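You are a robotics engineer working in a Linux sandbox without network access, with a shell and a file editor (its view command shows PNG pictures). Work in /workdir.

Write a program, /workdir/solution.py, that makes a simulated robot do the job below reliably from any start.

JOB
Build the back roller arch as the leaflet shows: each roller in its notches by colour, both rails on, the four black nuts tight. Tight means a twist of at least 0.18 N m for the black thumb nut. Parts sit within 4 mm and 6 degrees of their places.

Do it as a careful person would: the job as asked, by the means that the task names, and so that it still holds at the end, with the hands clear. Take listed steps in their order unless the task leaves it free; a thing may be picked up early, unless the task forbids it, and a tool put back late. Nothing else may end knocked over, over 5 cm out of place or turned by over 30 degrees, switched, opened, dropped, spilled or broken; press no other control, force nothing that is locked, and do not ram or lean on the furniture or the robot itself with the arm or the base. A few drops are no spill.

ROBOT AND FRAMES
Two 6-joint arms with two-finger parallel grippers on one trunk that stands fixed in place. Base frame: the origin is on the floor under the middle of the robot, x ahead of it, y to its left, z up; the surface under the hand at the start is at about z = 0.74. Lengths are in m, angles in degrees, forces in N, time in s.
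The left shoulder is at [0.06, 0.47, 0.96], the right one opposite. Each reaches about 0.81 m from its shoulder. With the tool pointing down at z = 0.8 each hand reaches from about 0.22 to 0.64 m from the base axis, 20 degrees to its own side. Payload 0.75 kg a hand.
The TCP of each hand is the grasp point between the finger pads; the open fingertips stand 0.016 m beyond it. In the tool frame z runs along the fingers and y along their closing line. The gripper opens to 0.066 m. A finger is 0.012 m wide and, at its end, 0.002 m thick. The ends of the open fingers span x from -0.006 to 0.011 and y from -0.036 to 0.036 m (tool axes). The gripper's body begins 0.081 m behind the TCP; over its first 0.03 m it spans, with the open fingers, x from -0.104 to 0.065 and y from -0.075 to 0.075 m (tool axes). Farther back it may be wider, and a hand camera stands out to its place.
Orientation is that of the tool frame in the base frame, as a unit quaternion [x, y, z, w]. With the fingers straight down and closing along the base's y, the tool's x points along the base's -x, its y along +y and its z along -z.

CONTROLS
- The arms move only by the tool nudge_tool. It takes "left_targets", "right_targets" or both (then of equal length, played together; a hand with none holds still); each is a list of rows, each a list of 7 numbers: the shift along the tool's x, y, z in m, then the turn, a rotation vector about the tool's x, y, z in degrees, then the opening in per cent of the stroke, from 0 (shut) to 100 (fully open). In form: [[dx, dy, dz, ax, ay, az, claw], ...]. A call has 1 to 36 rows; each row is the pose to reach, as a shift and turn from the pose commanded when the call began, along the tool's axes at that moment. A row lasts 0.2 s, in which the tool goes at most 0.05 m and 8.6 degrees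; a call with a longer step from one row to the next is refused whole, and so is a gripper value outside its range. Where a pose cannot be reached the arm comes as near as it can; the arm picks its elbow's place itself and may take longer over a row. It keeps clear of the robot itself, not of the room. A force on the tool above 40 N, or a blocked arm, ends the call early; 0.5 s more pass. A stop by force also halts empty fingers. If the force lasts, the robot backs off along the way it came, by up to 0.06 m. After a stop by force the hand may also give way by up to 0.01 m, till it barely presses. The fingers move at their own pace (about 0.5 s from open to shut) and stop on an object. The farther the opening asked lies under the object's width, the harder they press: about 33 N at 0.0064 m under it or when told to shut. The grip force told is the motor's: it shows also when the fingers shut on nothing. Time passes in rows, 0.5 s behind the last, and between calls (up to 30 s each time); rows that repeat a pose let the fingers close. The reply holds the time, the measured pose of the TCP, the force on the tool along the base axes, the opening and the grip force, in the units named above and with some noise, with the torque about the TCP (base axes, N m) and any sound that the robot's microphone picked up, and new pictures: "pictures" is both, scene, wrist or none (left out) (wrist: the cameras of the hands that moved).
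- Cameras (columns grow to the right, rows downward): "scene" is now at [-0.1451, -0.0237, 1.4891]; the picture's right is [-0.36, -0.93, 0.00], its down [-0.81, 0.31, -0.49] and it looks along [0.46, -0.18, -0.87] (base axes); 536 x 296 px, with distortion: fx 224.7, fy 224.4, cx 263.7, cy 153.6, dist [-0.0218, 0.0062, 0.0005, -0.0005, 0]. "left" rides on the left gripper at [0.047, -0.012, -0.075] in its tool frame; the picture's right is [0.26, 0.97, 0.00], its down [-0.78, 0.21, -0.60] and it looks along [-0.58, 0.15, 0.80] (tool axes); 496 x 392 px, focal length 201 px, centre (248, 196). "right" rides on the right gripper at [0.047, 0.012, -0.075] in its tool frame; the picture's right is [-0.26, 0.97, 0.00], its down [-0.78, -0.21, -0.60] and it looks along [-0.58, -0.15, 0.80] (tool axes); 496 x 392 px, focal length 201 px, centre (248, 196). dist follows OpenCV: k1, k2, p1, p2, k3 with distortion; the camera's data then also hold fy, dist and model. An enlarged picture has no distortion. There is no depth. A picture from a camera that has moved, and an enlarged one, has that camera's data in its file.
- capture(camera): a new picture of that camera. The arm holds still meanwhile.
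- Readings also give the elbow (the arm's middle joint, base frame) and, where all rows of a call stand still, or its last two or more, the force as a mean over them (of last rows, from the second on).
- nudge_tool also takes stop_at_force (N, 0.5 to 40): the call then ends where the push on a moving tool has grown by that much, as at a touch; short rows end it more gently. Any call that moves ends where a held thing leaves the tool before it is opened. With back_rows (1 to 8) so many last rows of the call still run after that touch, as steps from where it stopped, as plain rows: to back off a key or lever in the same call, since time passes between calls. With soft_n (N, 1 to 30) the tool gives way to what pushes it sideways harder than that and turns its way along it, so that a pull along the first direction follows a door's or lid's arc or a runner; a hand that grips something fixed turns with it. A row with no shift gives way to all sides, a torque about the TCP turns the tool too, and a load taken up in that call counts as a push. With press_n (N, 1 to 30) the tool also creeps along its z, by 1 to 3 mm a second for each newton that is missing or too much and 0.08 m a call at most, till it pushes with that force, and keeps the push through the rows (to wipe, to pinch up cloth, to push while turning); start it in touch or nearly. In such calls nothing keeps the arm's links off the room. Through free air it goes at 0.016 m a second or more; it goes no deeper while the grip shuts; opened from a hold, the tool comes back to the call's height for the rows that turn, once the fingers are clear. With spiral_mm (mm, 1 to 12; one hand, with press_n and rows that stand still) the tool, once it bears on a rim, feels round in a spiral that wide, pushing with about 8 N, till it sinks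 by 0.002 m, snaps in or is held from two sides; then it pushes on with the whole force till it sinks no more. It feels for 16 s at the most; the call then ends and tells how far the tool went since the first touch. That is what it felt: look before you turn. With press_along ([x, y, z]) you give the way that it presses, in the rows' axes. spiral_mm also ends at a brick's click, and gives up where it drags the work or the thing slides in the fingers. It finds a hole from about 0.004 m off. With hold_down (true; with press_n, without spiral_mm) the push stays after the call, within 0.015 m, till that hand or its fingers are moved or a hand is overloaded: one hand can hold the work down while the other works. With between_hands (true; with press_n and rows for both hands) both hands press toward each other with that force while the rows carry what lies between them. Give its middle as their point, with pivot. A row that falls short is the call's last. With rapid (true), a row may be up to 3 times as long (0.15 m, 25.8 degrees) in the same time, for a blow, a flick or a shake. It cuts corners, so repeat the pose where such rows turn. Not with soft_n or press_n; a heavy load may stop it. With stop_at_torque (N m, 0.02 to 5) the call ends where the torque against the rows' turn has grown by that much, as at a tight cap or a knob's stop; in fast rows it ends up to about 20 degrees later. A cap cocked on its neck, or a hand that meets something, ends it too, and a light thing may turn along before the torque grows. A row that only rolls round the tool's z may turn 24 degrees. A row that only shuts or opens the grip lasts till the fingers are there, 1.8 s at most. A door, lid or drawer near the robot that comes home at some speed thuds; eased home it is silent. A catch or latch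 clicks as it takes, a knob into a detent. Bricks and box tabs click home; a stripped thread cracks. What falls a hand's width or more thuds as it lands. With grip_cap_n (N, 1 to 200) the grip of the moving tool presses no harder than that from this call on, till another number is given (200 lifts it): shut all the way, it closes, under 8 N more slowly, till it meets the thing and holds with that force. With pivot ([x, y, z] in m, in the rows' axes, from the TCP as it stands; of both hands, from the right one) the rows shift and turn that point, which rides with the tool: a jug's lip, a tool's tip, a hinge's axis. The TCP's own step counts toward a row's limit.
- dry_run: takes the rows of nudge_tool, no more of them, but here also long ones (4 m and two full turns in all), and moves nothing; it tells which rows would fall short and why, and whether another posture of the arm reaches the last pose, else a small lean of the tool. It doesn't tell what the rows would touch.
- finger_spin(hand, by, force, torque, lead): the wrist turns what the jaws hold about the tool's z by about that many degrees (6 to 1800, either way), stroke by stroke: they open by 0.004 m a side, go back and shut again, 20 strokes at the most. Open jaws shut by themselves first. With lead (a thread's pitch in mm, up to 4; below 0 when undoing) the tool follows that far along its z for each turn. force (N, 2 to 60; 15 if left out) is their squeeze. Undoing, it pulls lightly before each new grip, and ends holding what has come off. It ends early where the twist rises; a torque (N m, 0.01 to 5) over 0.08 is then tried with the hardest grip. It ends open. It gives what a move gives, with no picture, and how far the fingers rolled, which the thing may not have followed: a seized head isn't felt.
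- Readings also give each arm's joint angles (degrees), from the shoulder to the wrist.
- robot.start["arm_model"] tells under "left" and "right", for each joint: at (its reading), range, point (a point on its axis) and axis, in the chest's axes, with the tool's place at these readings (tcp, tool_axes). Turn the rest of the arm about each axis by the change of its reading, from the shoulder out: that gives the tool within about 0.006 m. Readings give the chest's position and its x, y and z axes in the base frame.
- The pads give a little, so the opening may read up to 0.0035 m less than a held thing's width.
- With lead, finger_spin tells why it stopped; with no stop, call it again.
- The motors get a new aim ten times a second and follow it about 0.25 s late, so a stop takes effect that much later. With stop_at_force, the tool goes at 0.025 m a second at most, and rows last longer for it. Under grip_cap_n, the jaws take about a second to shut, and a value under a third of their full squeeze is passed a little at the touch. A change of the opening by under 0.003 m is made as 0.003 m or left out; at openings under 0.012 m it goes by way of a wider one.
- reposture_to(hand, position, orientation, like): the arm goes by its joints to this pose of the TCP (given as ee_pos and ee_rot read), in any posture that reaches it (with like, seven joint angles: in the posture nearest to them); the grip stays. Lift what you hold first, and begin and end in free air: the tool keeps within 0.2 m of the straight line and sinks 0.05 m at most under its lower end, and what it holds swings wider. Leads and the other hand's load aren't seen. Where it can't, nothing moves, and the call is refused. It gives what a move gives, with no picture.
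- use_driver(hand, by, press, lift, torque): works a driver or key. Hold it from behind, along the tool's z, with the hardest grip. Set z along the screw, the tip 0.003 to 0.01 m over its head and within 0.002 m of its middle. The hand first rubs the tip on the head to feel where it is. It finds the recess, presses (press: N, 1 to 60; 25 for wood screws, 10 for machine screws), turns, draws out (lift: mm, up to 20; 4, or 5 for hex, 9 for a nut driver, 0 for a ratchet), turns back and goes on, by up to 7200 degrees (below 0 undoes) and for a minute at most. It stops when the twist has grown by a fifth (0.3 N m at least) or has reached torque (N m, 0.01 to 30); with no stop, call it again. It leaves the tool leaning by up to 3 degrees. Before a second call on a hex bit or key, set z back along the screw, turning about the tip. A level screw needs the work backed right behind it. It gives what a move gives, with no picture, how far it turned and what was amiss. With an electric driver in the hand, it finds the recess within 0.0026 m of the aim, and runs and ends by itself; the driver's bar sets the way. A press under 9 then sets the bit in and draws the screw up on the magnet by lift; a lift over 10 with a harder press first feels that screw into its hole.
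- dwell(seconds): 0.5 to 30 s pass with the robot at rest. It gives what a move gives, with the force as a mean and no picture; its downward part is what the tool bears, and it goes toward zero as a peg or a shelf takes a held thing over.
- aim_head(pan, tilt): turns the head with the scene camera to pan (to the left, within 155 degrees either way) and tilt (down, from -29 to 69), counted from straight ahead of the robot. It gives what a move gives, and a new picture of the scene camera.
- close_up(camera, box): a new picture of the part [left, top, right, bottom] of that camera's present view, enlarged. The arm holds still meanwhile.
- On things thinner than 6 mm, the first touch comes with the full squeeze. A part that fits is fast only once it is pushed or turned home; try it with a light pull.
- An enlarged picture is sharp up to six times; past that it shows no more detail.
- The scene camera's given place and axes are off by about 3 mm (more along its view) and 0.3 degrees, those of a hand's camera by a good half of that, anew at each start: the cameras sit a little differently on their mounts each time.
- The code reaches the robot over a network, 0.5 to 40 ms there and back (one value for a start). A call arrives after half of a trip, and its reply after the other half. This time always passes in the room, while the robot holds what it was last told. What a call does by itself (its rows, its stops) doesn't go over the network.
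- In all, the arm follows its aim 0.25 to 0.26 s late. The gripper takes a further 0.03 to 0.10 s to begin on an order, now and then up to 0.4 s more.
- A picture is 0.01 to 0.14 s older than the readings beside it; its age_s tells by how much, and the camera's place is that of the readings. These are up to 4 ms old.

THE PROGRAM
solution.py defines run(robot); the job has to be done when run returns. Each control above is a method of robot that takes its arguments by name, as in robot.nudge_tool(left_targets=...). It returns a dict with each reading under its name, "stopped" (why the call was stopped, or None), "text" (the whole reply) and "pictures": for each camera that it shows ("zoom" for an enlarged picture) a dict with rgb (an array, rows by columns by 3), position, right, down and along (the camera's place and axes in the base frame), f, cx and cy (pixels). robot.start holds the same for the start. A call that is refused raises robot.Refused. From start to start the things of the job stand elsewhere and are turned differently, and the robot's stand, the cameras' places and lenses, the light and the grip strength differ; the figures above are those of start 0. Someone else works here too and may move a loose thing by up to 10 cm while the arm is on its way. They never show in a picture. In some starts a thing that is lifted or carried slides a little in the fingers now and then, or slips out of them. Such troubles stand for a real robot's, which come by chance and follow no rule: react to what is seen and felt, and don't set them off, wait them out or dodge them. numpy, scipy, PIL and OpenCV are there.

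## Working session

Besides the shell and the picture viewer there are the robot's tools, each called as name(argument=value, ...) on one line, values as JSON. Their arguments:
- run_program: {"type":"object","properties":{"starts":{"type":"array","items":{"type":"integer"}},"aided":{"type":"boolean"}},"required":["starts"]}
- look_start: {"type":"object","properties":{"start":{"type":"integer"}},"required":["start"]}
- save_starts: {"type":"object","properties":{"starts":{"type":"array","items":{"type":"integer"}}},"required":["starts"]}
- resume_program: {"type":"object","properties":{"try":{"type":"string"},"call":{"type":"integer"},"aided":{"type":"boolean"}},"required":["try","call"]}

Start 0 reads:
t: 0.0
left_ee_pos: [0.3472, 0.0595, 0.9646]
left_ee_rot: [0.003, 1.0, 0.007, -0.004]
left_contact_force: [0.4, -0.2, 0.0]
left_torque: [0.04, 0.0, 0.01]
left_finger_gap: 0.066
left_finger_force: 0.1
left_joint angles: [55.0, 30.9, 0.0, 63.4, 0.0, 86.7, 54.7]
left_elbow: [0.178, 0.3019, 1.1869]
right_ee_pos: [0.394, -0.2288, 1.0144]
right_ee_rot: [-0.001, 1.0, -0.005, -0.006]
right_contact_force: [-0.1, 0.4, 0.1]
right_torque: [-0.01, -0.02, -0.02]
right_finger_gap: 0.066
right_finger_force: 0.1
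right_joint angles: [35.9, 11.2, 0.0, 84.3, -0.1, 85.4, 35.7]
right_elbow: [0.154, -0.4019, 1.243]
chest position: [-0.0001, -0.0001, 0.96]
chest axes: [[1.0, 0.0, 0.0], [0.0, 1.0, 0.0], [0.0, 0.0, 1.0]]
head pan, tilt: [-21.0, 60.3]
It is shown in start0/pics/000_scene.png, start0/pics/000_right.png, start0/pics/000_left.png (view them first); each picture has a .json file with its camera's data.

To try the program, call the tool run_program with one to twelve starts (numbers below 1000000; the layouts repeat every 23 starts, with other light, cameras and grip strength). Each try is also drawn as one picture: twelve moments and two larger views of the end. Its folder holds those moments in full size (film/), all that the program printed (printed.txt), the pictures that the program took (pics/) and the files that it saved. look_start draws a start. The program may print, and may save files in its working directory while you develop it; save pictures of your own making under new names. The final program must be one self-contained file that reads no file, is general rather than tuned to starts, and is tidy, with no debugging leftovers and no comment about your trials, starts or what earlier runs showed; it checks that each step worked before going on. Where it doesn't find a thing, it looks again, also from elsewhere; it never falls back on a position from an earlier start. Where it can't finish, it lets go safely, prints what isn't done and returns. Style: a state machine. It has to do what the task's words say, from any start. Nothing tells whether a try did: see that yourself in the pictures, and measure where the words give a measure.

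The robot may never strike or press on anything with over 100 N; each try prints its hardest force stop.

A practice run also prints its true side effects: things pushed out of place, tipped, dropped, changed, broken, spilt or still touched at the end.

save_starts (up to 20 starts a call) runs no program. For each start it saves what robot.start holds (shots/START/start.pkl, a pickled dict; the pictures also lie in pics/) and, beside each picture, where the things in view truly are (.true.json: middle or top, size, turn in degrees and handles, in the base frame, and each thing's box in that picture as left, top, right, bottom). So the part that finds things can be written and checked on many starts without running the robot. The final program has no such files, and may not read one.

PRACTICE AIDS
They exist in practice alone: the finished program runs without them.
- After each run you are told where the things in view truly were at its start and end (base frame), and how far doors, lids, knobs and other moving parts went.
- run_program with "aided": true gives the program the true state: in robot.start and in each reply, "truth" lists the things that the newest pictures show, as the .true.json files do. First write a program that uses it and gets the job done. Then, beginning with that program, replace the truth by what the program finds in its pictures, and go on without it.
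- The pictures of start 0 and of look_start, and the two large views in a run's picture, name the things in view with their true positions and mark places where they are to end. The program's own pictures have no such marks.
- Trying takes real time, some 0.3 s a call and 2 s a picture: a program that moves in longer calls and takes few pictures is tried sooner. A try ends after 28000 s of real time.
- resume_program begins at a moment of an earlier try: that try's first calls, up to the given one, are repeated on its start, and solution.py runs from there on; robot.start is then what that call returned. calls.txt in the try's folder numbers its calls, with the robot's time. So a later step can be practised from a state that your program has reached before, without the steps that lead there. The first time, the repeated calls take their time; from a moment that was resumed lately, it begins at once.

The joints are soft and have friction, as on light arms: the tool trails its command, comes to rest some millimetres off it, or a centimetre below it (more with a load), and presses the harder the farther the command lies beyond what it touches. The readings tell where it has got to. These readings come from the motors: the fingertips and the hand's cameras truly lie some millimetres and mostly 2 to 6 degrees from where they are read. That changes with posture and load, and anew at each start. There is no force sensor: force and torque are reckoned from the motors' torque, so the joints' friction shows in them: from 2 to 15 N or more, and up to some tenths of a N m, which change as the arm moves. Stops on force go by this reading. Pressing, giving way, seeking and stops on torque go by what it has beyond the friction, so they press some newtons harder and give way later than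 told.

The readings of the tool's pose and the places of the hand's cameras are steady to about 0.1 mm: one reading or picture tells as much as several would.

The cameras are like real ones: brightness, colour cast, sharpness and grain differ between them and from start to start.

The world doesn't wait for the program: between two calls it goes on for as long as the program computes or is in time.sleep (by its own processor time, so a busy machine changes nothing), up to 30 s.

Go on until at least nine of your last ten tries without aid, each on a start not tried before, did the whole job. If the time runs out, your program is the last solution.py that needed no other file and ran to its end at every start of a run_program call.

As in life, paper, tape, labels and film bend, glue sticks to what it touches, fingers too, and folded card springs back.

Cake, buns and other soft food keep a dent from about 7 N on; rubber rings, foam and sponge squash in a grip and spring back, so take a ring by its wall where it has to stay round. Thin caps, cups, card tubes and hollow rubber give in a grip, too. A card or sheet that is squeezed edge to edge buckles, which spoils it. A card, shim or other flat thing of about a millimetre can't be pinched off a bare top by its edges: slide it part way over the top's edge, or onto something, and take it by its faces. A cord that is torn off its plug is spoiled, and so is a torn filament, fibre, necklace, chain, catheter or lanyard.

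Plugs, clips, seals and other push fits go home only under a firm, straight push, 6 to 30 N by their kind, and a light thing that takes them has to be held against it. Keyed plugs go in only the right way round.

```bash
cd /workdir; ls -laR . | head -50; cat start0/pics/*.json; nproc; free -g; python3 -V; pip list 2>/dev/null
```

```text
.:
total 16
drwxr-xr-x  4 agent agent 4096 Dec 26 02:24 .
drwxr-xr-x 22 root  root  4096 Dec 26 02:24 ..
drwxr-xr-x  2 agent agent 4096 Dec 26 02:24 pics
drwxr-xr-x  3 agent agent 4096 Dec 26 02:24 start0

./pics:
total 8
drwxr-xr-x 2 agent agent 4096 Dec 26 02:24 .
drwxr-xr-x 4 agent agent 4096 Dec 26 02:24 ..

./start0:
total 12
drwxr-xr-x 3 agent agent 4096 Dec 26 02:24 .
drwxr-xr-x 4 agent agent 4096 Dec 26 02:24 ..
drwxr-xr-x 2 agent agent 4096 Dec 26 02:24 pics

./start0/pics:
total 824
drwxr-xr-x 2 agent agent   4096 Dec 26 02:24 .
drwxr-xr-x 3 agent agent   4096 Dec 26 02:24 ..
-rw-r--r-- 1 agent agent    198 Jan  1  1970 000_left.json
-rw-r--r-- 1 agent agent 272069 Jan  1  1970 000_left.png
-rw-r--r-- 1 agent agent    200 Jan  1  1970 000_right.json
-rw-r--r-- 1 agent agent 290186 Jan  1  1970 000_right.png
-rw-r--r-- 1 agent agent    279 Jan  1  1970 000_scene.json
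-rw-r--r-- 1 agent agent 257573 Jan  1  1970 000_scene.png
{"position": [0.3008, 0.0466, 1.0403], "right": [-0.2514, 0.9678, 0.0147], "down": [0.7816, 0.1941, 0.5927], "along": [0.5708, 0.1605, -0.8053], "f": 200.9, "cx": 248.0, "cy": 196.0, "age_s": 0.026}{"position": [0.3473, -0.2157, 1.0902], "right": [0.2539, 0.9671, -0.013], "down": [0.7824, -0.1975, 0.5907], "along": [0.5687, -0.1602, -0.8068], "f": 200.9, "cx": 248.0, "cy": 196.0, "age_s": 0.023}{"position": [-0.1451, -0.0237, 1.4891], "right": [-0.3581, -0.9337, 0.0], "down": [-0.8113, 0.3112, -0.495], "along": [0.4622, -0.1773, -0.8689], "f": 224.7, "cx": 263.7, "cy": 153.6, "fy": 224.4, "dist": [-0.0218, 0.0062, 0.0005, -0.0005, 0], "model": "radial", "age_s": 0.031}2
               total        used        free      shared  buff/cache   available
Mem:               3           0           3           0           0           3
Swap:              0           0           0
Python 3.13.15
```

View /workdir/start0/pics/000_scene.png

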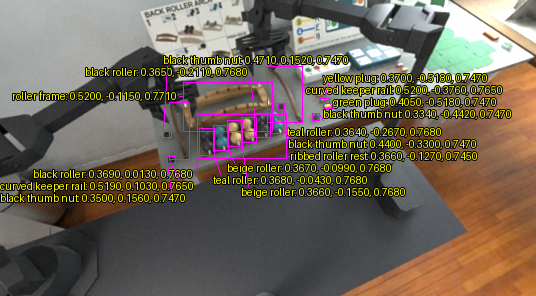

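View /workdir/start0/pics/000_right.png

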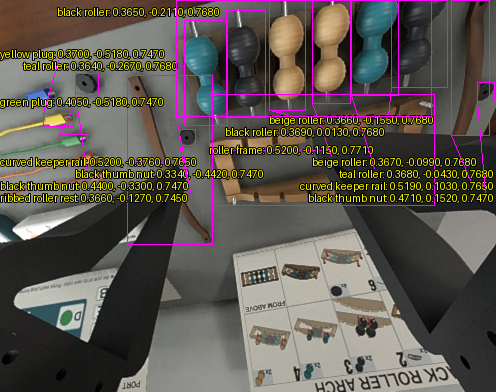

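View /workdir/start0/pics/000_left.png

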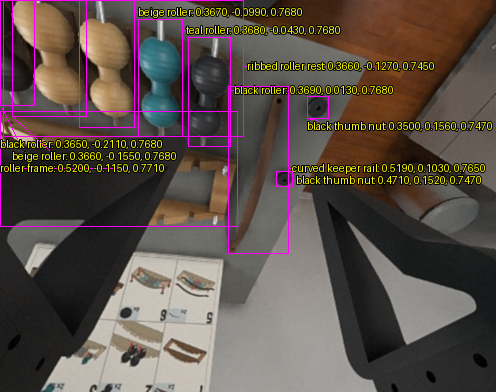

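save_starts(starts=[0,1,2,3,4,5,6,7,8,9,10,11,12,13,14,15,16,17,18,19])

```text
shots/0: start.pkl, pics/000_scene.true.json, pics/000_right.true.json, pics/000_left.true.json
shots/1: start.pkl, pics/000_scene.true.json, pics/000_right.true.json, pics/000_left.true.json
shots/2: start.pkl, pics/000_scene.true.json, pics/000_right.true.json, pics/000_left.true.json
shots/3: start.pkl, pics/000_scene.true.json, pics/000_right.true.json, pics/000_left.true.json
shots/4: start.pkl, pics/000_scene.true.json, pics/000_right.true.json, pics/000_left.true.json
shots/5: start.pkl, pics/000_scene.true.json, pics/000_right.true.json, pics/000_left.true.json
shots/6: start.pkl, pics/000_scene.true.json, pics/000_right.true.json, pics/000_left.true.json
shots/7: start.pkl, pics/000_scene.true.json, pics/000_right.true.json, pics/000_left.true.json
shots/8: start.pkl, pics/000_scene.true.json, pics/000_right.true.json, pics/000_left.true.json
shots/9: start.pkl, pics/000_scene.true.json, pics/000_right.true.json, pics/000_left.true.json
shots/10: start.pkl, pics/000_scene.true.json, pics/000_right.true.json, pics/000_left.true.json
shots/11: start.pkl, pics/000_scene.true.json, pics/000_right.true.json, pics/000_left.true.json
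shots/12: start.pkl, pics/000_scene.true.json, pics/000_right.true.json, pics/000_left.true.json
shots/13: start.pkl, pics/000_scene.true.json, pics/000_right.true.json, pics/000_left.true.json
shots/14: start.pkl, pics/000_scene.true.json, pics/000_right.true.json, pics/000_left.true.json
shots/15: start.pkl, pics/000_scene.true.json, pics/000_right.true.json, pics/000_left.true.json
shots/16: start.pkl, pics/000_scene.true.json, pics/000_right.true.json, pics/000_left.true.json
shots/17: start.pkl, pics/000_scene.true.json, pics/000_right.true.json, pics/000_left.true.json
shots/18: start.pkl, pics/000_scene.true.json, pics/000_right.true.json, pics/000_left.true.json
shots/19: start.pkl, pics/000_scene.true.json, pics/000_right.true.json, pics/000_left.true.json
```

look_start(start=1)

```text
t: 0.0
left_ee_pos: [0.3481, 0.0492, 1.0107]
left_ee_rot: [0.003, 1.0, 0.007, -0.006]
left_contact_force: [0.0, -0.8, 0.4]
left_torque: [-0.04, 0.01, -0.01]
left_finger_gap: 0.0661
left_finger_force: 0.1
left_joint angles: [55.6, 33.7, 0.0, 49.9, 0.1, 97.5, 55.2]
left_elbow: [0.1821, 0.292, 1.1769]
right_ee_pos: [0.4224, -0.2571, 0.9956]
right_ee_rot: [-0.002, 1.0, -0.004, -0.007]
right_contact_force: [0.1, 0.1, 0.4]
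right_torque: [0.02, -0.02, -0.01]
right_finger_gap: 0.0661
right_finger_force: 0.1
right_joint angles: [30.4, 13.2, 0.0, 85.0, 0.0, 82.7, 30.2]
right_elbow: [0.169, -0.4059, 1.2379]
chest position: [0.0002, -0.0001, 0.9599]
chest axes: [[1.0, 0.0, 0.0], [0.0, 1.0, 0.0], [0.0, 0.0, 1.0]]
head pan, tilt: [3.1, 52.4]
pictures: runs/002_start1/pics/000_scene.png, runs/002_start1/pics/000_right.png, runs/002_start1/pics/000_left.png
```

```bash
cd /workdir; ls shots/0 shots/0/pics; cat shots/0/pics/000_scene.true.json; python3 -c "
import pickle
d=pickle.load(open('shots/0/start.pkl','rb'))
for k,v in d.items():
    if k=='pictures':
        for c,p in v.items(): print(c,{a:(b if a!='rgb' else b.shape) for a,b in p.items()})
    else: print(k,repr(v))
"; python3 -c "
import numpy,scipy,cv2,PIL; print(numpy.__version__,scipy.__version__,cv2.__version__,PIL.__version__)
import importlib
for m in ['matplotlib','torch','sklearn','skimage','numba','mujoco']:
    try: importlib.import_module(m); print(m,'ok')
    except Exception as e: print(m,'no')
"; which gcc g++ cc
```

```text
shots/0:
pics
start.pkl

shots/0/pics:
000_left.json
000_left.png
000_left.true.json
000_right.json
000_right.png
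000_right.true.json
000_scene.json
000_scene.png
000_scene.true.json
{"time_s": 0.0, "things": [{"name": "roller frame", "centre": [0.52, -0.115, 0.771], "size": [0.36, 0.128, 0.062], "yaw": -90.0, "tilt": 0, "foot_top_z": [0.74, 0.802], "box": [183, 82, 272, 131]}, {"name": "beige roller", "centre": [0.367, -0.099, 0.768], "size": [0.044, 0.124, 0.043], "yaw": -91.0, "tilt": 0, "foot_top_z": [0.746, 0.789], "box": [227, 120, 242, 146]}, {"name": "teal roller", "centre": [0.364, -0.267, 0.768], "size": [0.044, 0.124, 0.043], "yaw": -91.0, "tilt": 0, "foot_top_z": [0.746, 0.789], "box": [267, 109, 283, 133]}, {"name": "black roller", "centre": [0.369, 0.013, 0.768], "size": [0.044, 0.124, 0.043], "yaw": -91.0, "tilt": 0, "foot_top_z": [0.746, 0.789], "box": [199, 128, 214, 155]}, {"name": "black roller", "centre": [0.365, -0.211, 0.768], "size": [0.044, 0.124, 0.043], "yaw": -91.0, "tilt": 0, "foot_top_z": [0.746, 0.789], "box": [254, 113, 270, 137]}, {"name": "teal roller", "centre": [0.368, -0.043, 0.768], "size": [0.044, 0.124, 0.043], "yaw": -91.0, "tilt": 0, "foot_top_z": [0.746, 0.789], "box": [213, 125, 228, 150]}, {"name": "beige roller", "centre": [0.366, -0.155, 0.768], "size": [0.044, 0.124, 0.043], "yaw": -91.0, "tilt": 0, "foot_top_z": [0.746, 0.789], "box": [241, 117, 256, 142]}, {"name": "curved keeper rail", "centre": [0.519, 0.103, 0.765], "size": [0.36, 0.016, 0.051], "yaw": 0.0, "tilt": 0, "foot_top_z": [0.74, 0.791], "box": [169, 102, 189, 159]}, {"name": "curved keeper rail", "centre": [0.52, -0.376, 0.765], "size": [0.36, 0.016, 0.051], "yaw": 0.0, "tilt": 0, "foot_top_z": [0.74, 0.791], "box": [267, 66, 302, 122]}, {"name": "black thumb nut", "centre": [0.35, 0.156, 0.747], "size": [0.026, 0.026, 0.014], "yaw": 55.0, "tilt": 0, "foot_top_z": [0.74,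 0.754], "box": [167, 156, 175, 163]}, {"name": "black thumb nut", "centre": [0.471, 0.152, 0.747], "size": [0.026, 0.026, 0.014], "yaw": -51.0, "tilt": 0, "foot_top_z": [0.74, 0.754], "box": [163, 131, 171, 137]}, {"name": "black thumb nut", "centre": [0.334, -0.442, 0.747], "size": [0.026, 0.026, 0.014], "yaw": -178.0, "tilt": 0, "foot_top_z": [0.74, 0.754], "box": [312, 113, 319, 120]}, {"name": "black thumb nut", "centre": [0.44, -0.33, 0.747], "size": [0.026, 0.026, 0.014], "yaw": 2.0, "tilt": 0, "foot_top_z": [0.74, 0.754], "box": [278, 103, 284, 109]}, {"name": "ribbed roller rest", "centre": [0.366, -0.127, 0.745], "size": [0.344, 0.1, 0.01], "yaw": -91.0, "tilt": 0, "foot_top_z": [0.74, 0.75], "box": [197, 114, 286, 158]}, {"name": "green plug", "centre": [0.405, -0.518, 0.747], "size": [0.014, 0.014, 0.048], "yaw": -90.0, "tilt": 90, "foot_top_z": [0.74, 0.754], "box": [319, 98, 329, 103]}, {"name": "yellow plug", "centre": [0.37, -0.518, 0.747], "size": [0.014, 0.014, 0.048], "yaw": -90.0, "tilt": 90, "foot_top_z": [0.74, 0.754], "box": [323, 103, 333, 108]}]}stopped None
text 't: 0.0\nleft_ee_pos: [0.3472, 0.0595, 0.9646]\nleft_ee_rot: [0.003, 1.0, 0.007, -0.004]\nleft_contact_force: [0.4, -0.2, 0.0]\nleft_torque: [0.04, 0.0, 0.01]\nleft_finger_gap: 0.066\nleft_finger_force: 0.1\nleft_joint angles: [55.0, 30.9, 0.0, 63.4, 0.0, 86.7, 54.7]\nleft_elbow: [0.178, 0.3019, 1.1869]\nright_ee_pos: [0.394, -0.2288, 1.0144]\nright_ee_rot: [-0.001, 1.0, -0.005, -0.006]\nright_contact_force: [-0.1, 0.4, 0.1]\nright_torque: [-0.01, -0.02, -0.02]\nright_finger_gap: 0.066\nright_finger_force: 0.1\nright_joint angles: [35.9, 11.2, 0.0, 84.3, -0.1, 85.4, 35.7]\nright_elbow: [0.154, -0.4019, 1.243]\nchest position: [-0.0001, -0.0001, 0.96]\nchest axes: [[1.0, 0.0, 0.0], [0.0,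 1.0, 0.0], [0.0, 0.0, 1.0]]\nhead pan, tilt: [-21.0, 60.3]'
t 0.0
left_ee_pos [0.3472, 0.0595, 0.9646]
left_ee_rot [0.003, 1.0, 0.007, -0.004]
left_contact_force [0.4, -0.2, 0.0]
left_torque [0.04, 0.0, 0.01]
left_finger_gap 0.066
left_finger_force 0.1
left_joint angles [55.0, 30.9, 0.0, 63.4, 0.0, 86.7, 54.7]
left_elbow [0.178, 0.3019, 1.1869]
right_ee_pos [0.394, -0.2288, 1.0144]
right_ee_rot [-0.001, 1.0, -0.005, -0.006]
right_contact_force [-0.1, 0.4, 0.1]
right_torque [-0.01, -0.02, -0.02]
right_finger_gap 0.066
right_finger_force 0.1
right_joint angles [35.9, 11.2, 0.0, 84.3, -0.1, 85.4, 35.7]
right_elbow [0.154, -0.4019, 1.243]
chest position [-0.0001, -0.0001, 0.96]
chest axes [[1.0, 0.0, 0.0], [0.0, 1.0, 0.0], [0.0, 0.0, 1.0]]
head pan, tilt [-21.0, 60.3]
scene {'position': array([-0.1451, -0.0237,  1.4891]), 'right': array([-0.3581, -0.9337,  0.    ]), 'down': array([-0.8113,  0.3112, -0.495 ]), 'along': array([ 0.4622, -0.1773, -0.8689]), 'f': 224.7, 'cx': 263.7, 'cy': 153.6, 'fy': 224.4, 'dist': array([-0.0218,  0.0062,  0.0005, -0.0005,  0.    ]), 'model': 'radial', 'age_s': 0.031, 'rgb': (296, 536, 3)}
right {'position': array([ 0.3473, -0.2157,  1.0902]), 'right': array([ 0.2539,  0.9671, -0.013 ]), 'down': array([ 0.7824, -0.1975,  0.5907]), 'along': array([ 0.5687, -0.1602, -0.8068]), 'f': 200.9, 'cx': 248.0, 'cy': 196.0, 'age_s': 0.023, 'rgb': (392, 496, 3)}
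left {'position': array([0.3008, 0.0466, 1.0403]), 'right': array([-0.2514,  0.9678,  0.0147]), 'down': array([0.7816, 0.1941, 0.5927]), 'along': array([ 0.5708,  0.1605, -0.8053]), 'f': 200.9, 'cx': 248.0, 'cy': 196.0, 'age_s': 0.026, 'rgb': (392, 496, 3)}
arm_model {'left': {'at': [55.04, 30.88, 0.0, 63.43, 0.02, 86.69, 54.71], 'range': [[-175.0, 175.0], [-104.0, 70.0], [0.0, 0.0], [2.0, 178.0], [-175.0, 175.0], [-105.0, 126.0], [-175.0, 175.0]], 'point': [[0.06, 0.47, -0.0481], [0.06, 0.47, 0.0], [0.06, 0.47, 0.0], [0.1775, 0.3019, 0.2269], [0.2918, 0.1385, 0.2119], [0.3489, 0.0567, 0.2043], [0.3479, 0.0582, 0.0996]], 'axis': [[0.0, 0.0, -1.0], [0.8196, 0.573, 0.0], [0.0, 0.0, 0.0], [0.8196, 0.573, 0.0], [-0.5714, 0.8172, 0.0752], [0.8195, 0.573, -0.0003], [0.0102, -0.0141, 0.9998]], 'slides': [False, False, False, False, False, False, False], 'tcp': [0.347, 0.0595, 0.0046], 'tool_axes': [[-0.9999, 0.0048, 0.0095], [0.005, 0.9999, 0.014], [-0.0094, 0.0141, -0.9999]]}, 'right': {'at': [35.87, 11.17, 0.0, 84.33, -0.05, 85.4, 35.71], 'range': [[-175.0, 175.0], [-104.0, 70.0], [0.0, 0.0], [2.0, 178.0], [-175.0, 175.0], [-105.0, 126.0], [-175.0, 175.0]], 'point': [[0.06, -0.47, -0.048], [0.06, -0.47, 0.0], [0.06, -0.47, 0.0], [0.1544, -0.4017, 0.2828], [0.3158, -0.2851, 0.2636], [0.3964, -0.2267, 0.254], [0.3951, -0.2278, 0.1493]], 'axis': [[0.0, 0.0, 1.0], [-0.586, 0.8103, 0.0], [0.0, 0.0, 0.0], [-0.586, 0.8103, 0.0], [0.8066, 0.5833, -0.0959], [-0.586, 0.8103, -0.0009], [-0.0123, -0.01, -0.9999]], 'slides': [False, False, False, False, False, False, False], 'tcp': [0.394, -0.2287, 0.0543], 'tool_axes': [[-0.9999, -0.002, 0.0115], [-0.0021, 0.9999, -0.01], [-0.0115, -0.01, -0.9999]]}}
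2.3.5 1.16.1 4.12.0 12.3.0
matplotlib no
torch no
sklearn no
skimage no
numba no
mujoco okwhich: no gcc in (/usr/local/sbin:/usr/local/bin:/usr/sbin:/usr/bin:/sbin:/bin)
which: no g++ in (/usr/local/sbin:/usr/local/bin:/usr/sbin:/usr/bin:/sbin:/bin)
which: no cc in (/usr/local/sbin:/usr/local/bin:/usr/sbin:/usr/bin:/sbin:/bin)
```

View /workdir/runs/002_start1/pics/000_scene.png

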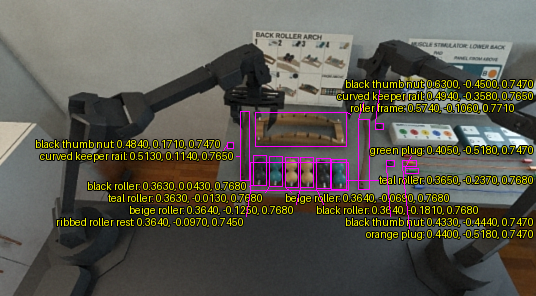

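```bash
cd /workdir; mkdir -p v; cat > tab.py <<'E'
import json,glob,pickle
for s in range(23):
    try: d=pickle.load(open(f'shots/{s}/start.pkl','rb'))
    except: continue
    T={}
    for c in ['scene','left','right']:
        for t in json.load(open(f'shots/{s}/pics/000_{c}.true.json'))['things']:
            T[(t['name'],tuple(t['centre']))]=t
    print('---',s,d['left_ee_pos'],d['right_ee_pos'],d['head pan, tilt'],d['pictures']['scene']['position'],d['chest position'])
    for nm in ['roller frame','ribbed roller rest','curved keeper rail','black thumb nut']:
        print('  ',nm,[(t['centre'],t['yaw']) for k,t in T.items() if k[0]==nm], [t['size'] for k,t in T.items() if k[0]==nm][:1])
    print('   ',[(k[0].split()[0],k[1][1]) for k in sorted(T,key=lambda k:-k[1][1]) if k[0].endswith('roller')])
    print('   other',[(k[0],k[1]) for k in T if not k[0].endswith('roller') and k[0] not in ['roller frame','ribbed roller rest','curved keeper rail','black thumb nut']])
E
python3 tab.py; python3 -c "
from PIL import Image
for s in [0,1]:
    im=Image.open(f'shots/{s}/pics/000_scene.png'); im.resize((im.width*3,im.height*3),Image.LANCZOS).save(f'v/s{s}.png')
"
```

```text
--- 0 [0.3472, 0.0595, 0.9646] [0.394, -0.2288, 1.0144] [-21.0, 60.3] [-0.1451 -0.0237  1.4891] [-0.0001, -0.0001, 0.96]
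   roller frame [([0.52, -0.115, 0.771], -90.0)] [[0.36, 0.128, 0.062]]
   ribbed roller rest [([0.366, -0.127, 0.745], -91.0)] [[0.344, 0.1, 0.01]]
   curved keeper rail [([0.519, 0.103, 0.765], 0.0), ([0.52, -0.376, 0.765], 0.0)] [[0.36, 0.016, 0.051]]
   black thumb nut [([0.35, 0.156, 0.747], 55.0), ([0.471, 0.152, 0.747], -51.0), ([0.334, -0.442, 0.747], -178.0), ([0.44, -0.33, 0.747], 2.0)] [[0.026, 0.026, 0.014]]
    [('black', 0.013), ('teal', -0.043), ('beige', -0.099), ('beige', -0.155), ('black', -0.211), ('teal', -0.267)]
   other [('green plug', (0.405, -0.518, 0.747)), ('yellow plug', (0.37, -0.518, 0.747))]
--- 1 [0.3481, 0.0492, 1.0107] [0.4224, -0.2571, 0.9956] [3.1, 52.4] [-0.1323  0.004   1.4989] [0.0002, -0.0001, 0.9599]
   roller frame [([0.574, -0.106, 0.771], -89.0)] [[0.36, 0.128, 0.062]]
   ribbed roller rest [([0.364, -0.097, 0.745], -90.0)] [[0.344, 0.1, 0.01]]
   curved keeper rail [([0.513, 0.114, 0.765], 3.0), ([0.494, -0.358, 0.765], -13.0)] [[0.36, 0.016, 0.051]]
   black thumb nut [([0.484, 0.171, 0.747], 135.0), ([0.628, 0.167, 0.747], 179.0), ([0.433, -0.444, 0.747], 111.0), ([0.63, -0.45, 0.747], 137.0)] [[0.026, 0.026, 0.014]]
    [('black', 0.043), ('teal', -0.013), ('beige', -0.069), ('beige', -0.125), ('black', -0.181), ('teal', -0.237)]
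   other [('green plug', (0.405, -0.518, 0.747)), ('orange plug', (0.44, -0.518, 0.747))]
--- 2 [0.3489, 0.0448, 0.9643] [0.3489, -0.2297, 1.0289] [5.0, 45.0] [-0.126  0.007  1.509] [-0.0, 0.0, 0.9601]
   roller frame [([0.609, -0.108, 0.771], -95.0)] [[0.36, 0.128, 0.062]]
   ribbed roller rest [([0.413, -0.129, 0.745], -86.0)] [[0.344, 0.1, 0.01]]
   curved keeper rail [([0.555, 0.1, 0.765], 0.0), ([0.535, -0.328, 0.765], 0.0)] [[0.36, 0.016, 0.051]]
   black thumb nut [([0.401, 0.152, 0.747], 58.0), ([0.683, 0.145, 0.747], 172.0), ([0.432, -0.376, 0.747], 68.0), ([0.49, -0.427, 0.747], -152.0)] [[0.026, 0.026, 0.014]]
    [('black', 0.011), ('teal', -0.045), ('beige', -0.101), ('beige', -0.157), ('black', -0.213), ('teal', -0.269)]
   other [('blue plug', (0.385, -0.518, 0.747)), ('yellow plug', (0.42, -0.518, 0.747))]
--- 3 [0.2627, 0.1217, 1.0686] [0.3278, -0.1298, 1.022] [13.0, 54.7] [-0.1365  0.0163  1.496 ] [-0.0001, -0.0002, 0.9598]
   roller frame [([0.555, -0.006, 0.771], -88.0)] [[0.36, 0.128, 0.062]]
   ribbed roller rest [([0.397, 0.002, 0.745], -91.0)] [[0.344, 0.1, 0.01]]
   curved keeper rail [([0.514, 0.205, 0.765], -1.0), ([0.483, -0.218, 0.765], 0.0)] [[0.36, 0.016, 0.051]]
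   black thumb nut [([0.496, 0.257, 0.747], 113.0), ([0.608, 0.25, 0.747], 99.0), ([0.464, -0.295, 0.747], -173.0), ([0.649, -0.263, 0.747], 144.0)] [[0.026, 0.026, 0.014]]
    [('black', 0.142), ('teal', 0.086), ('beige', 0.03), ('beige', -0.026), ('black', -0.082), ('teal', -0.138)]
   other [('blue plug', (0.335, -0.418, 0.747)), ('yellow plug', (0.37, -0.418, 0.747))]
--- 4 [0.2779, 0.0791, 1.0737] [0.4151, -0.2687, 0.9878] [-18.4, 44.8] [-0.1296 -0.0258  1.5094] [0.0, -0.0001, 0.9601]
   roller frame [([0.589, -0.122, 0.771], -87.0)] [[0.36, 0.128, 0.062]]
   ribbed roller rest [([0.368, -0.116, 0.745], -89.0)] [[0.344, 0.1, 0.01]]
   curved keeper rail [([0.491, 0.093, 0.765], 2.0), ([0.51, -0.353, 0.765], 2.0)] [[0.36, 0.016, 0.051]]
   black thumb nut [([0.366, 0.148, 0.747], -49.0), ([0.655, 0.145, 0.747], 37.0), ([0.515, -0.431, 0.747], -41.0), ([0.611, -0.431, 0.747], -140.0)] [[0.026, 0.026, 0.014]]
    [('black', 0.024), ('teal', -0.032), ('beige', -0.088), ('beige', -0.144), ('black', -0.2), ('teal', -0.256)]
   other [('green plug', (0.405, -0.518, 0.747)), ('orange plug', (0.44, -0.518, 0.747))]
--- 5 [0.3461, 0.2339, 1.0178] [0.334, -0.1123, 1.0343] [-10.8, 55.9] [-0.1371 -0.0134  1.4945] [-0.0001, 0.0001, 0.9599]
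   roller frame [([0.599, 0.038, 0.771], -100.0)] [[0.36, 0.128, 0.062]]
   ribbed roller rest [([0.404, 0.047, 0.745], -95.0)] [[0.344, 0.1, 0.01]]
   curved keeper rail [([0.496, 0.256, 0.765], 0.0), ([0.523, -0.19, 0.765], 0.0)] [[0.36, 0.016, 0.051]]
   black thumb nut [([0.357, 0.301, 0.747], 148.0), ([0.617, 0.311, 0.747], 122.0), ([0.582, -0.231, 0.747], -50.0)] [[0.026, 0.026, 0.014]]
    [('black', 0.187), ('teal', 0.131), ('beige', 0.075), ('beige', 0.019), ('black', -0.036), ('teal', -0.092)]
   other [('blue plug', (0.335, -0.368, 0.747)), ('yellow plug', (0.37, -0.368, 0.747)), ('green plug', (0.405, -0.368, 0.747))]
--- 6 [0.3251, 0.1379, 1.0358] [0.3678, -0.1962, 1.0148] [-11.4, 53.0] [-0.1343 -0.0147  1.4982] [0.0001, -0.0001, 0.9599]
   roller frame [([0.568, -0.009, 0.771], -93.0)] [[0.36, 0.128, 0.062]]
   ribbed roller rest [([0.39, -0.012, 0.745], -88.0)] [[0.344, 0.1, 0.01]]
   curved keeper rail [([0.505, 0.2, 0.765], 0.0), ([0.522, -0.265, 0.765], -6.0)] [[0.36, 0.016, 0.051]]
   black thumb nut [([0.399, 0.241, 0.747], 17.0), ([0.589, 0.246, 0.747], -9.0), ([0.381, -0.343, 0.747], 27.0), ([0.497, -0.34, 0.747], 64.0)] [[0.026, 0.026, 0.014]]
    [('black', 0.128), ('teal', 0.072), ('beige', 0.016), ('beige', -0.04), ('black', -0.096), ('teal', -0.152)]
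   other [('yellow plug', (0.37, -0.418, 0.747)), ('green plug', (0.405, -0.418, 0.747))]
--- 7 [0.3282, 0.1293, 0.9965] [0.2997, -0.1864, 1.0895] [-12.7, 51.4] [-0.1332 -0.0167  1.5003] [-0.0, -0.0001, 0.9598]
   roller frame [([0.58, -0.073, 0.771], -97.0)] [[0.36, 0.128, 0.062]]
   ribbed roller rest [([0.391, -0.065, 0.745], -91.0)] [[0.344, 0.1, 0.01]]
   curved keeper rail [([0.523, 0.147, 0.765], 1.0), ([0.494, -0.301, 0.765], 2.0)] [[0.36, 0.016, 0.051]]
   black thumb nut [([0.443, 0.206, 0.747], -162.0), ([0.662, 0.205, 0.747], -149.0), ([0.473, -0.362, 0.747], 100.0), ([0.743, -0.295, 0.747], -178.0)] [[0.026, 0.026, 0.014]]
    [('black', 0.075), ('teal', 0.019), ('beige', -0.037), ('beige', -0.093), ('black', -0.149), ('teal', -0.205)]
   other [('blue plug', (0.335, -0.468, 0.747)), ('yellow plug', (0.37, -0.468, 0.747))]
--- 8 [0.3451, 0.071, 1.0132] [0.3795, -0.3115, 1.0182] [-17.2, 52.4] [-0.1357 -0.022   1.4989] [-0.0001, 0.0, 0.9597]
   roller frame [([0.563, -0.124, 0.771], -82.0)] [[0.36, 0.128, 0.062]]
   ribbed roller rest [([0.358, -0.1, 0.745], -89.0)] [[0.344, 0.1, 0.01]]
   curved keeper rail [([0.51, 0.102, 0.765], 0.0), ([0.488, -0.334, 0.765], 0.0)] [[0.36, 0.016, 0.051]]
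   black thumb nut [([0.409, 0.166, 0.747], -96.0), ([0.47, 0.142, 0.747], 3.0), ([0.495, -0.423, 0.747], 83.0), ([0.653, -0.412, 0.747], 175.0)] [[0.026, 0.026, 0.014]]
    [('black', 0.04), ('teal', -0.016), ('beige', -0.072), ('beige', -0.128), ('black', -0.184), ('teal', -0.24)]
   other [('yellow plug', (0.37, -0.518, 0.747)), ('green plug', (0.405, -0.518, 0.747))]
--- 9 [0.3435, 0.0773, 0.9652] [0.3302, -0.2563, 1.0669] [-6.2, 48.0] [-0.1286 -0.0086  1.5049] [-0.0, -0.0001, 0.96]
   roller frame [([0.617, -0.132, 0.771], -90.0)] [[0.36, 0.128, 0.062]]
   ribbed roller rest [([0.436, -0.102, 0.745], -87.0)] [[0.344, 0.1, 0.01]]
   curved keeper rail [([0.561, 0.112, 0.765], 1.0), ([0.549, -0.341, 0.765], 1.0)] [[0.36, 0.016, 0.051]]
   black thumb nut [([0.488, 0.16, 0.747], -107.0), ([0.562, 0.164, 0.747], 110.0), ([0.481, -0.395, 0.747], 151.0), ([0.651, -0.398, 0.747], 140.0)] [[0.026, 0.026, 0.014]]
    [('black', 0.037), ('teal', -0.018), ('beige', -0.074), ('beige', -0.13), ('black', -0.186), ('teal', -0.242)]
   other [('blue plug', (0.385, -0.518, 0.747)), ('yellow plug', (0.42, -0.518, 0.747))]
--- 10 [0.3295, 0.1265, 1.008] [0.3736, -0.185, 1.0069] [11.2, 57.9] [-0.1392  0.0133  1.4921] [0.0001, -0.0001, 0.9602]
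   roller frame [([0.543, -0.01, 0.771], -91.0)] [[0.36, 0.128, 0.062]]
   ribbed roller rest [([0.384, -0.019, 0.745], -92.0)] [[0.344, 0.1, 0.01]]
   curved keeper rail [([0.498, 0.21, 0.765], 0.0), ([0.559, -0.218, 0.765], -1.0)] [[0.36, 0.016, 0.051]]
   black thumb nut [([0.328, 0.257, 0.747], -9.0), ([0.62, 0.279, 0.747], -81.0), ([0.399, -0.287, 0.747], -129.0), ([0.521, -0.284, 0.747], 157.0)] [[0.026, 0.026, 0.014]]
    [('black', 0.121), ('teal', 0.065), ('beige', 0.009), ('beige', -0.046), ('black', -0.102), ('teal', -0.158)]
   other [('yellow plug', (0.37, -0.418, 0.747)), ('green plug', (0.405, -0.418, 0.747))]
--- 11 [0.3419, 0.0848, 1.0178] [0.4216, -0.3017, 1.058] [-32.6, 44.3] [-0.1381 -0.0441  1.51  ] [-0.0001, -0.0, 0.9599]
   roller frame [([0.559, -0.125, 0.771], -95.0)] [[0.36, 0.128, 0.062]]
   ribbed roller rest [([0.358, -0.13, 0.745], -88.0)] [[0.344, 0.1, 0.01]]
   curved keeper rail [([0.484, 0.104, 0.765], -1.0), ([0.498, -0.343, 0.765], -1.0)] [[0.36, 0.016, 0.051]]
   black thumb nut [([0.463, 0.149, 0.747], -151.0), ([0.682, 0.149, 0.747], 41.0), ([0.379, -0.411, 0.747], 95.0), ([0.582, -0.42, 0.747], 62.0)] [[0.026, 0.026, 0.014]]
    [('black', 0.01), ('teal', -0.046), ('beige', -0.102), ('beige', -0.158), ('black', -0.214), ('teal', -0.27)]
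   other [('green plug', (0.405, -0.518, 0.747)), ('orange plug', (0.44, -0.518, 0.747))]
--- 12 [0.3498, 0.0409, 1.0209] [0.2955, -0.1934, 1.0885] [-23.6, 48.3] [-0.135  -0.0314  1.5044] [-0.0, -0.0002, 0.96]
   roller frame [([0.55, -0.128, 0.771], -92.0)] [[0.36, 0.128, 0.062]]
   ribbed roller rest [([0.378, -0.111, 0.745], -83.0)] [[0.344, 0.1, 0.01]]
   curved keeper rail [([0.492, 0.098, 0.765], 2.0), ([0.495, -0.348, 0.765], 3.0)] [[0.36, 0.016, 0.051]]
   black thumb nut [([0.443, 0.154, 0.747], -37.0), ([0.566, 0.172, 0.747], -97.0), ([0.402, -0.407, 0.747], 119.0), ([0.538, -0.424, 0.747], 69.0)] [[0.026, 0.026, 0.014]]
    [('black', 0.028), ('teal', -0.028), ('beige', -0.084), ('beige', -0.139), ('black', -0.195), ('teal', -0.25)]
   other []
--- 13 [0.3325, 0.1176, 0.9902] [0.269, -0.1044, 1.0648] [3.4, 44.1] [-0.1251  0.0048  1.5104] [-0.0001, 0.0002, 0.9601]
   roller frame [([0.576, -0.021, 0.771], -80.0)] [[0.36, 0.128, 0.062]]
   ribbed roller rest [([0.378, -0.037, 0.745], -93.0)] [[0.344, 0.1, 0.01]]
   curved keeper rail [([0.536, 0.219, 0.765], 0.0), ([0.488, -0.242, 0.765], -1.0)] [[0.36, 0.016, 0.051]]
   black thumb nut [([0.412, 0.262, 0.747], 166.0), ([0.544, 0.264, 0.747], -119.0), ([0.559, -0.339, 0.747], -26.0), ([0.4, -0.301, 0.747], 161.0)] [[0.026, 0.026, 0.014]]
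    [('black', 0.102), ('teal', 0.047), ('beige', -0.009), ('beige', -0.065), ('black', -0.121), ('teal', -0.177)]
   other []
--- 14 [0.3328, 0.1171, 1.0469] [0.3108, -0.168, 1.0604] [2.8, 58.6] [-0.1388  0.0033  1.4912] [-0.0001, 0.0, 0.9601]
   roller frame [([0.589, -0.019, 0.771], 98.0)] [[0.36, 0.128, 0.062]]
   ribbed roller rest [([0.385, -0.013, 0.745], -95.0)] [[0.344, 0.1, 0.01]]
   curved keeper rail [([0.488, 0.196, 0.765], 0.0), ([0.505, -0.24, 0.765], 0.0)] [[0.36, 0.016, 0.051]]
   black thumb nut [([0.351, 0.241, 0.747], 62.0), ([0.711, 0.199, 0.747], -49.0), ([0.515, -0.289, 0.747], -179.0), ([0.563, -0.306, 0.747], -115.0)] [[0.026, 0.026, 0.014]]
    [('black', 0.126), ('teal', 0.07), ('beige', 0.015), ('beige', -0.041), ('black', -0.097), ('teal', -0.153)]
   other [('blue plug', (0.335, -0.418, 0.747)), ('yellow plug', (0.37, -0.418, 0.747))]
--- 15 [0.3341, 0.1146, 0.9971] [0.368, -0.1958, 0.9928] [3.0, 58.1] [-0.1382  0.0036  1.4919] [-0.0001, -0.0001, 0.96]
   roller frame [([0.578, -0.033, 0.771], -86.0)] [[0.36, 0.128, 0.062]]
   ribbed roller rest [([0.393, -0.024, 0.745], -89.0)] [[0.344, 0.1, 0.01]]
   curved keeper rail [([0.513, 0.198, 0.765], 1.0), ([0.512, -0.261, 0.765], 1.0)] [[0.36, 0.016, 0.051]]
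   black thumb nut [([0.47, 0.261, 0.747], 178.0), ([0.568, 0.267, 0.747], 98.0), ([0.383, -0.314, 0.747], 38.0), ([0.593, -0.347, 0.747], 80.0)] [[0.026, 0.026, 0.014]]
    [('black', 0.116), ('teal', 0.06), ('beige', 0.004), ('beige', -0.052), ('black', -0.108), ('teal', -0.164)]
   other [('yellow plug', (0.37, -0.418, 0.747)), ('blue plug', (0.335, -0.418, 0.747))]
--- 16 [0.2611, 0.1242, 1.0743] [0.3192, -0.1504, 1.0212] [5.6, 50.9] [-0.1312  0.0074  1.5009] [-0.0, -0.0001, 0.9601]
   roller frame [([0.586, -0.023, 0.771], -88.0)] [[0.36, 0.128, 0.062]]
   ribbed roller rest [([0.38, -0.009, 0.745], -95.0)] [[0.344, 0.1, 0.01]]
   curved keeper rail [([0.487, 0.209, 0.765], -4.0), ([0.505, -0.24, 0.765], 0.0)] [[0.36, 0.016, 0.051]]
   black thumb nut [([0.384, 0.269, 0.747], -142.0), ([0.599, 0.275, 0.747], 90.0), ([0.439, -0.283, 0.747], -4.0), ([0.553, -0.28, 0.747], 21.0)] [[0.026, 0.026, 0.014]]
    [('black', 0.131), ('teal', 0.075), ('beige', 0.019), ('beige', -0.037), ('black', -0.092), ('teal', -0.148)]
   other [('blue plug', (0.335, -0.418, 0.747)), ('yellow plug', (0.37, -0.418, 0.747))]
--- 17 [0.3087, 0.172, 1.0626] [0.3407, -0.0883, 1.0247] [20.4, 57.8] [-0.1421  0.024   1.4922] [-0.0001, -0.0001, 0.9599]
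   roller frame [([0.609, 0.081, 0.771], -86.0)] [[0.36, 0.128, 0.062]]
   ribbed roller rest [([0.436, 0.097, 0.745], -93.0)] [[0.344, 0.1, 0.01]]
   curved keeper rail [([0.556, 0.319, 0.765], -1.0), ([0.607, -0.148, 0.765], -4.0)] [[0.36, 0.016, 0.051]]
   black thumb nut [([0.606, 0.37, 0.747], 24.0), ([0.679, 0.362, 0.747], -88.0), ([0.447, -0.206, 0.747], 62.0), ([0.725, -0.235, 0.747], -85.0)] [[0.026, 0.026, 0.014]]
    [('black', 0.236), ('teal', 0.18), ('beige', 0.124), ('beige', 0.069), ('black', 0.013), ('teal', -0.043)]
   other [('blue plug', (0.385, -0.318, 0.747)), ('yellow plug', (0.42, -0.318, 0.747))]
--- 18 [0.3657, 0.2012, 0.9877] [0.2782, -0.0763, 1.0638] [-7.5, 49.9] [-0.1306 -0.0101  1.5022] [-0.0001, -0.0001, 0.9597]
   roller frame [([0.585, 0.036, 0.771], 83.0)] [[0.36, 0.128, 0.062]]
   ribbed roller rest [([0.392, 0.038, 0.745], -98.0)] [[0.344, 0.1, 0.01]]
   curved keeper rail [([0.505, 0.25, 0.765], 0.0), ([0.516, -0.189, 0.765], -2.0)] [[0.36, 0.016, 0.051]]
   black thumb nut [([0.436, 0.313, 0.747], -108.0), ([0.518, 0.306, 0.747], -49.0), ([0.45, -0.267, 0.747], -18.0), ([0.514, -0.275, 0.747], 156.0)] [[0.026, 0.026, 0.014]]
    [('black', 0.177), ('teal', 0.122), ('beige', 0.066), ('beige', 0.011), ('black', -0.045), ('teal', -0.1)]
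   other [('blue plug', (0.335, -0.368, 0.747)), ('yellow plug', (0.37, -0.368, 0.747))]
--- 19 [0.2606, 0.1258, 1.0843] [0.2716, -0.0978, 1.0598] [8.6, 47.1] [-0.1283  0.0118  1.5061] [-0.0003, 0.0, 0.96]
   roller frame [([0.568, -0.026, 0.771], -90.0)] [[0.36, 0.128, 0.062]]
   ribbed roller rest [([0.417, 0.0, 0.745], -92.0)] [[0.344, 0.1, 0.01]]
   curved keeper rail [([0.582, 0.209, 0.765], 2.0), ([0.555, -0.24, 0.765], 0.0)] [[0.36, 0.016, 0.051]]
   black thumb nut [([0.496, 0.261, 0.747], 157.0), ([0.673, 0.133, 0.747], 119.0), ([0.421, -0.303, 0.747], -104.0), ([0.692, -0.323, 0.747], -143.0)] [[0.026, 0.026, 0.014]]
    [('black', 0.14), ('teal', 0.084), ('beige', 0.028), ('beige', -0.028), ('black', -0.084), ('teal', -0.14)]
   other []
```

save_starts(starts=[20,21,22])

```text
shots/20: start.pkl, pics/000_scene.true.json, pics/000_right.true.json, pics/000_left.true.json
shots/21: start.pkl, pics/000_scene.true.json, pics/000_right.true.json, pics/000_left.true.json
shots/22: start.pkl, pics/000_scene.true.json, pics/000_right.true.json, pics/000_left.true.json
```

View /workdir/v/s1.png

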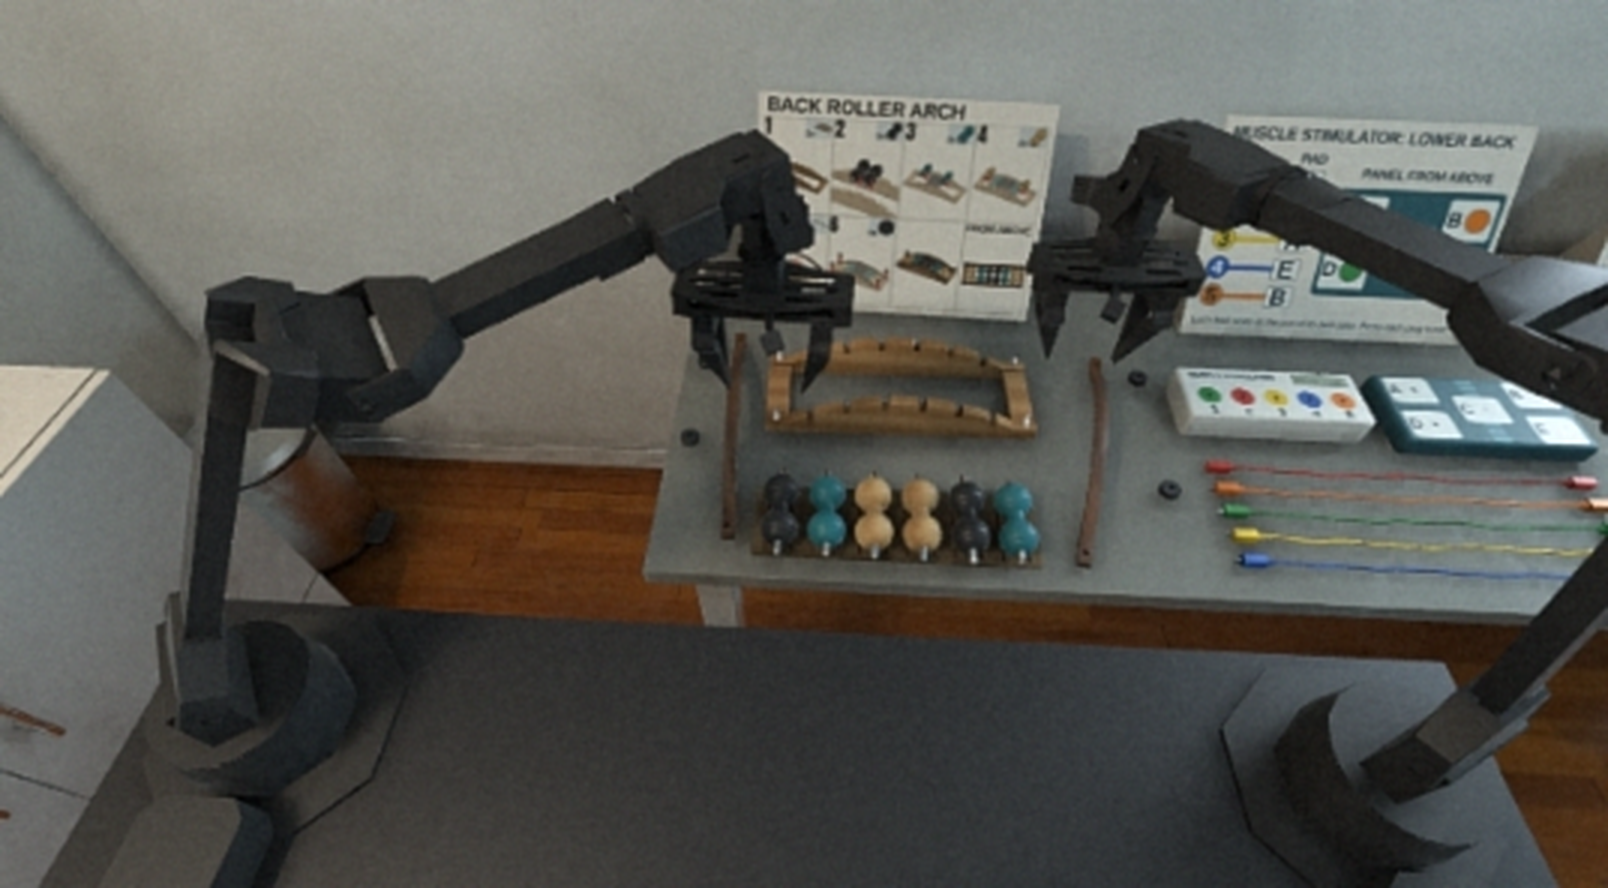

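```bash
cd /workdir; cat > solution.py <<'E'
import numpy as np, pickle, cv2
from scipy.spatial.transform import Rotation as Rot
def proj(p,P):
    d=np.array(P)-p['position']; z=d@p['along']
    return np.array([p['cx']+p['f']*(d@p['right'])/z,p['cy']+p['f']*(d@p['down'])/z])
def run(robot):
    s=robot.start
    print(s['truth'])
    fr=[t for t in (s['truth']['things'] if isinstance(s['truth'],dict) else s['truth']) if t['name']=='roller frame'][0]
    c=np.array(fr['centre'])
    # move hands aside
    L=[[0.1*i/6,0.25*i/6,0,0,0,0,100] for i in range(1,7)]
    R=[[0.1*i/6,-0.2*i/6,0,0,0,0,100] for i in range(1,7)]
    r=robot.nudge_tool(left_targets=L,right_targets=R,pictures='none')
    print(r['text'])
    r=robot.aim_head(pan=float(np.degrees(np.arctan2(c[1],c[0]+.13))),tilt=42)
    print(r['text'])
    p=r['pictures']['scene']
    for P,w in [([0.8,c[1]+0.02,0.88],75),(c,60),([c[0]-.18,c[1],.76],65)]:
        u=proj(p,P)
        r=robot.close_up(camera='scene',box=[int(u[0]-w),int(u[1]-w*.6),int(u[0]+w),int(u[1]+w*.6)])
        print(r['text']); print({k:(v if k!='rgb' else v.shape) for k,v in r['pictures']['zoom'].items()})
E
```

```text
(no output)
```

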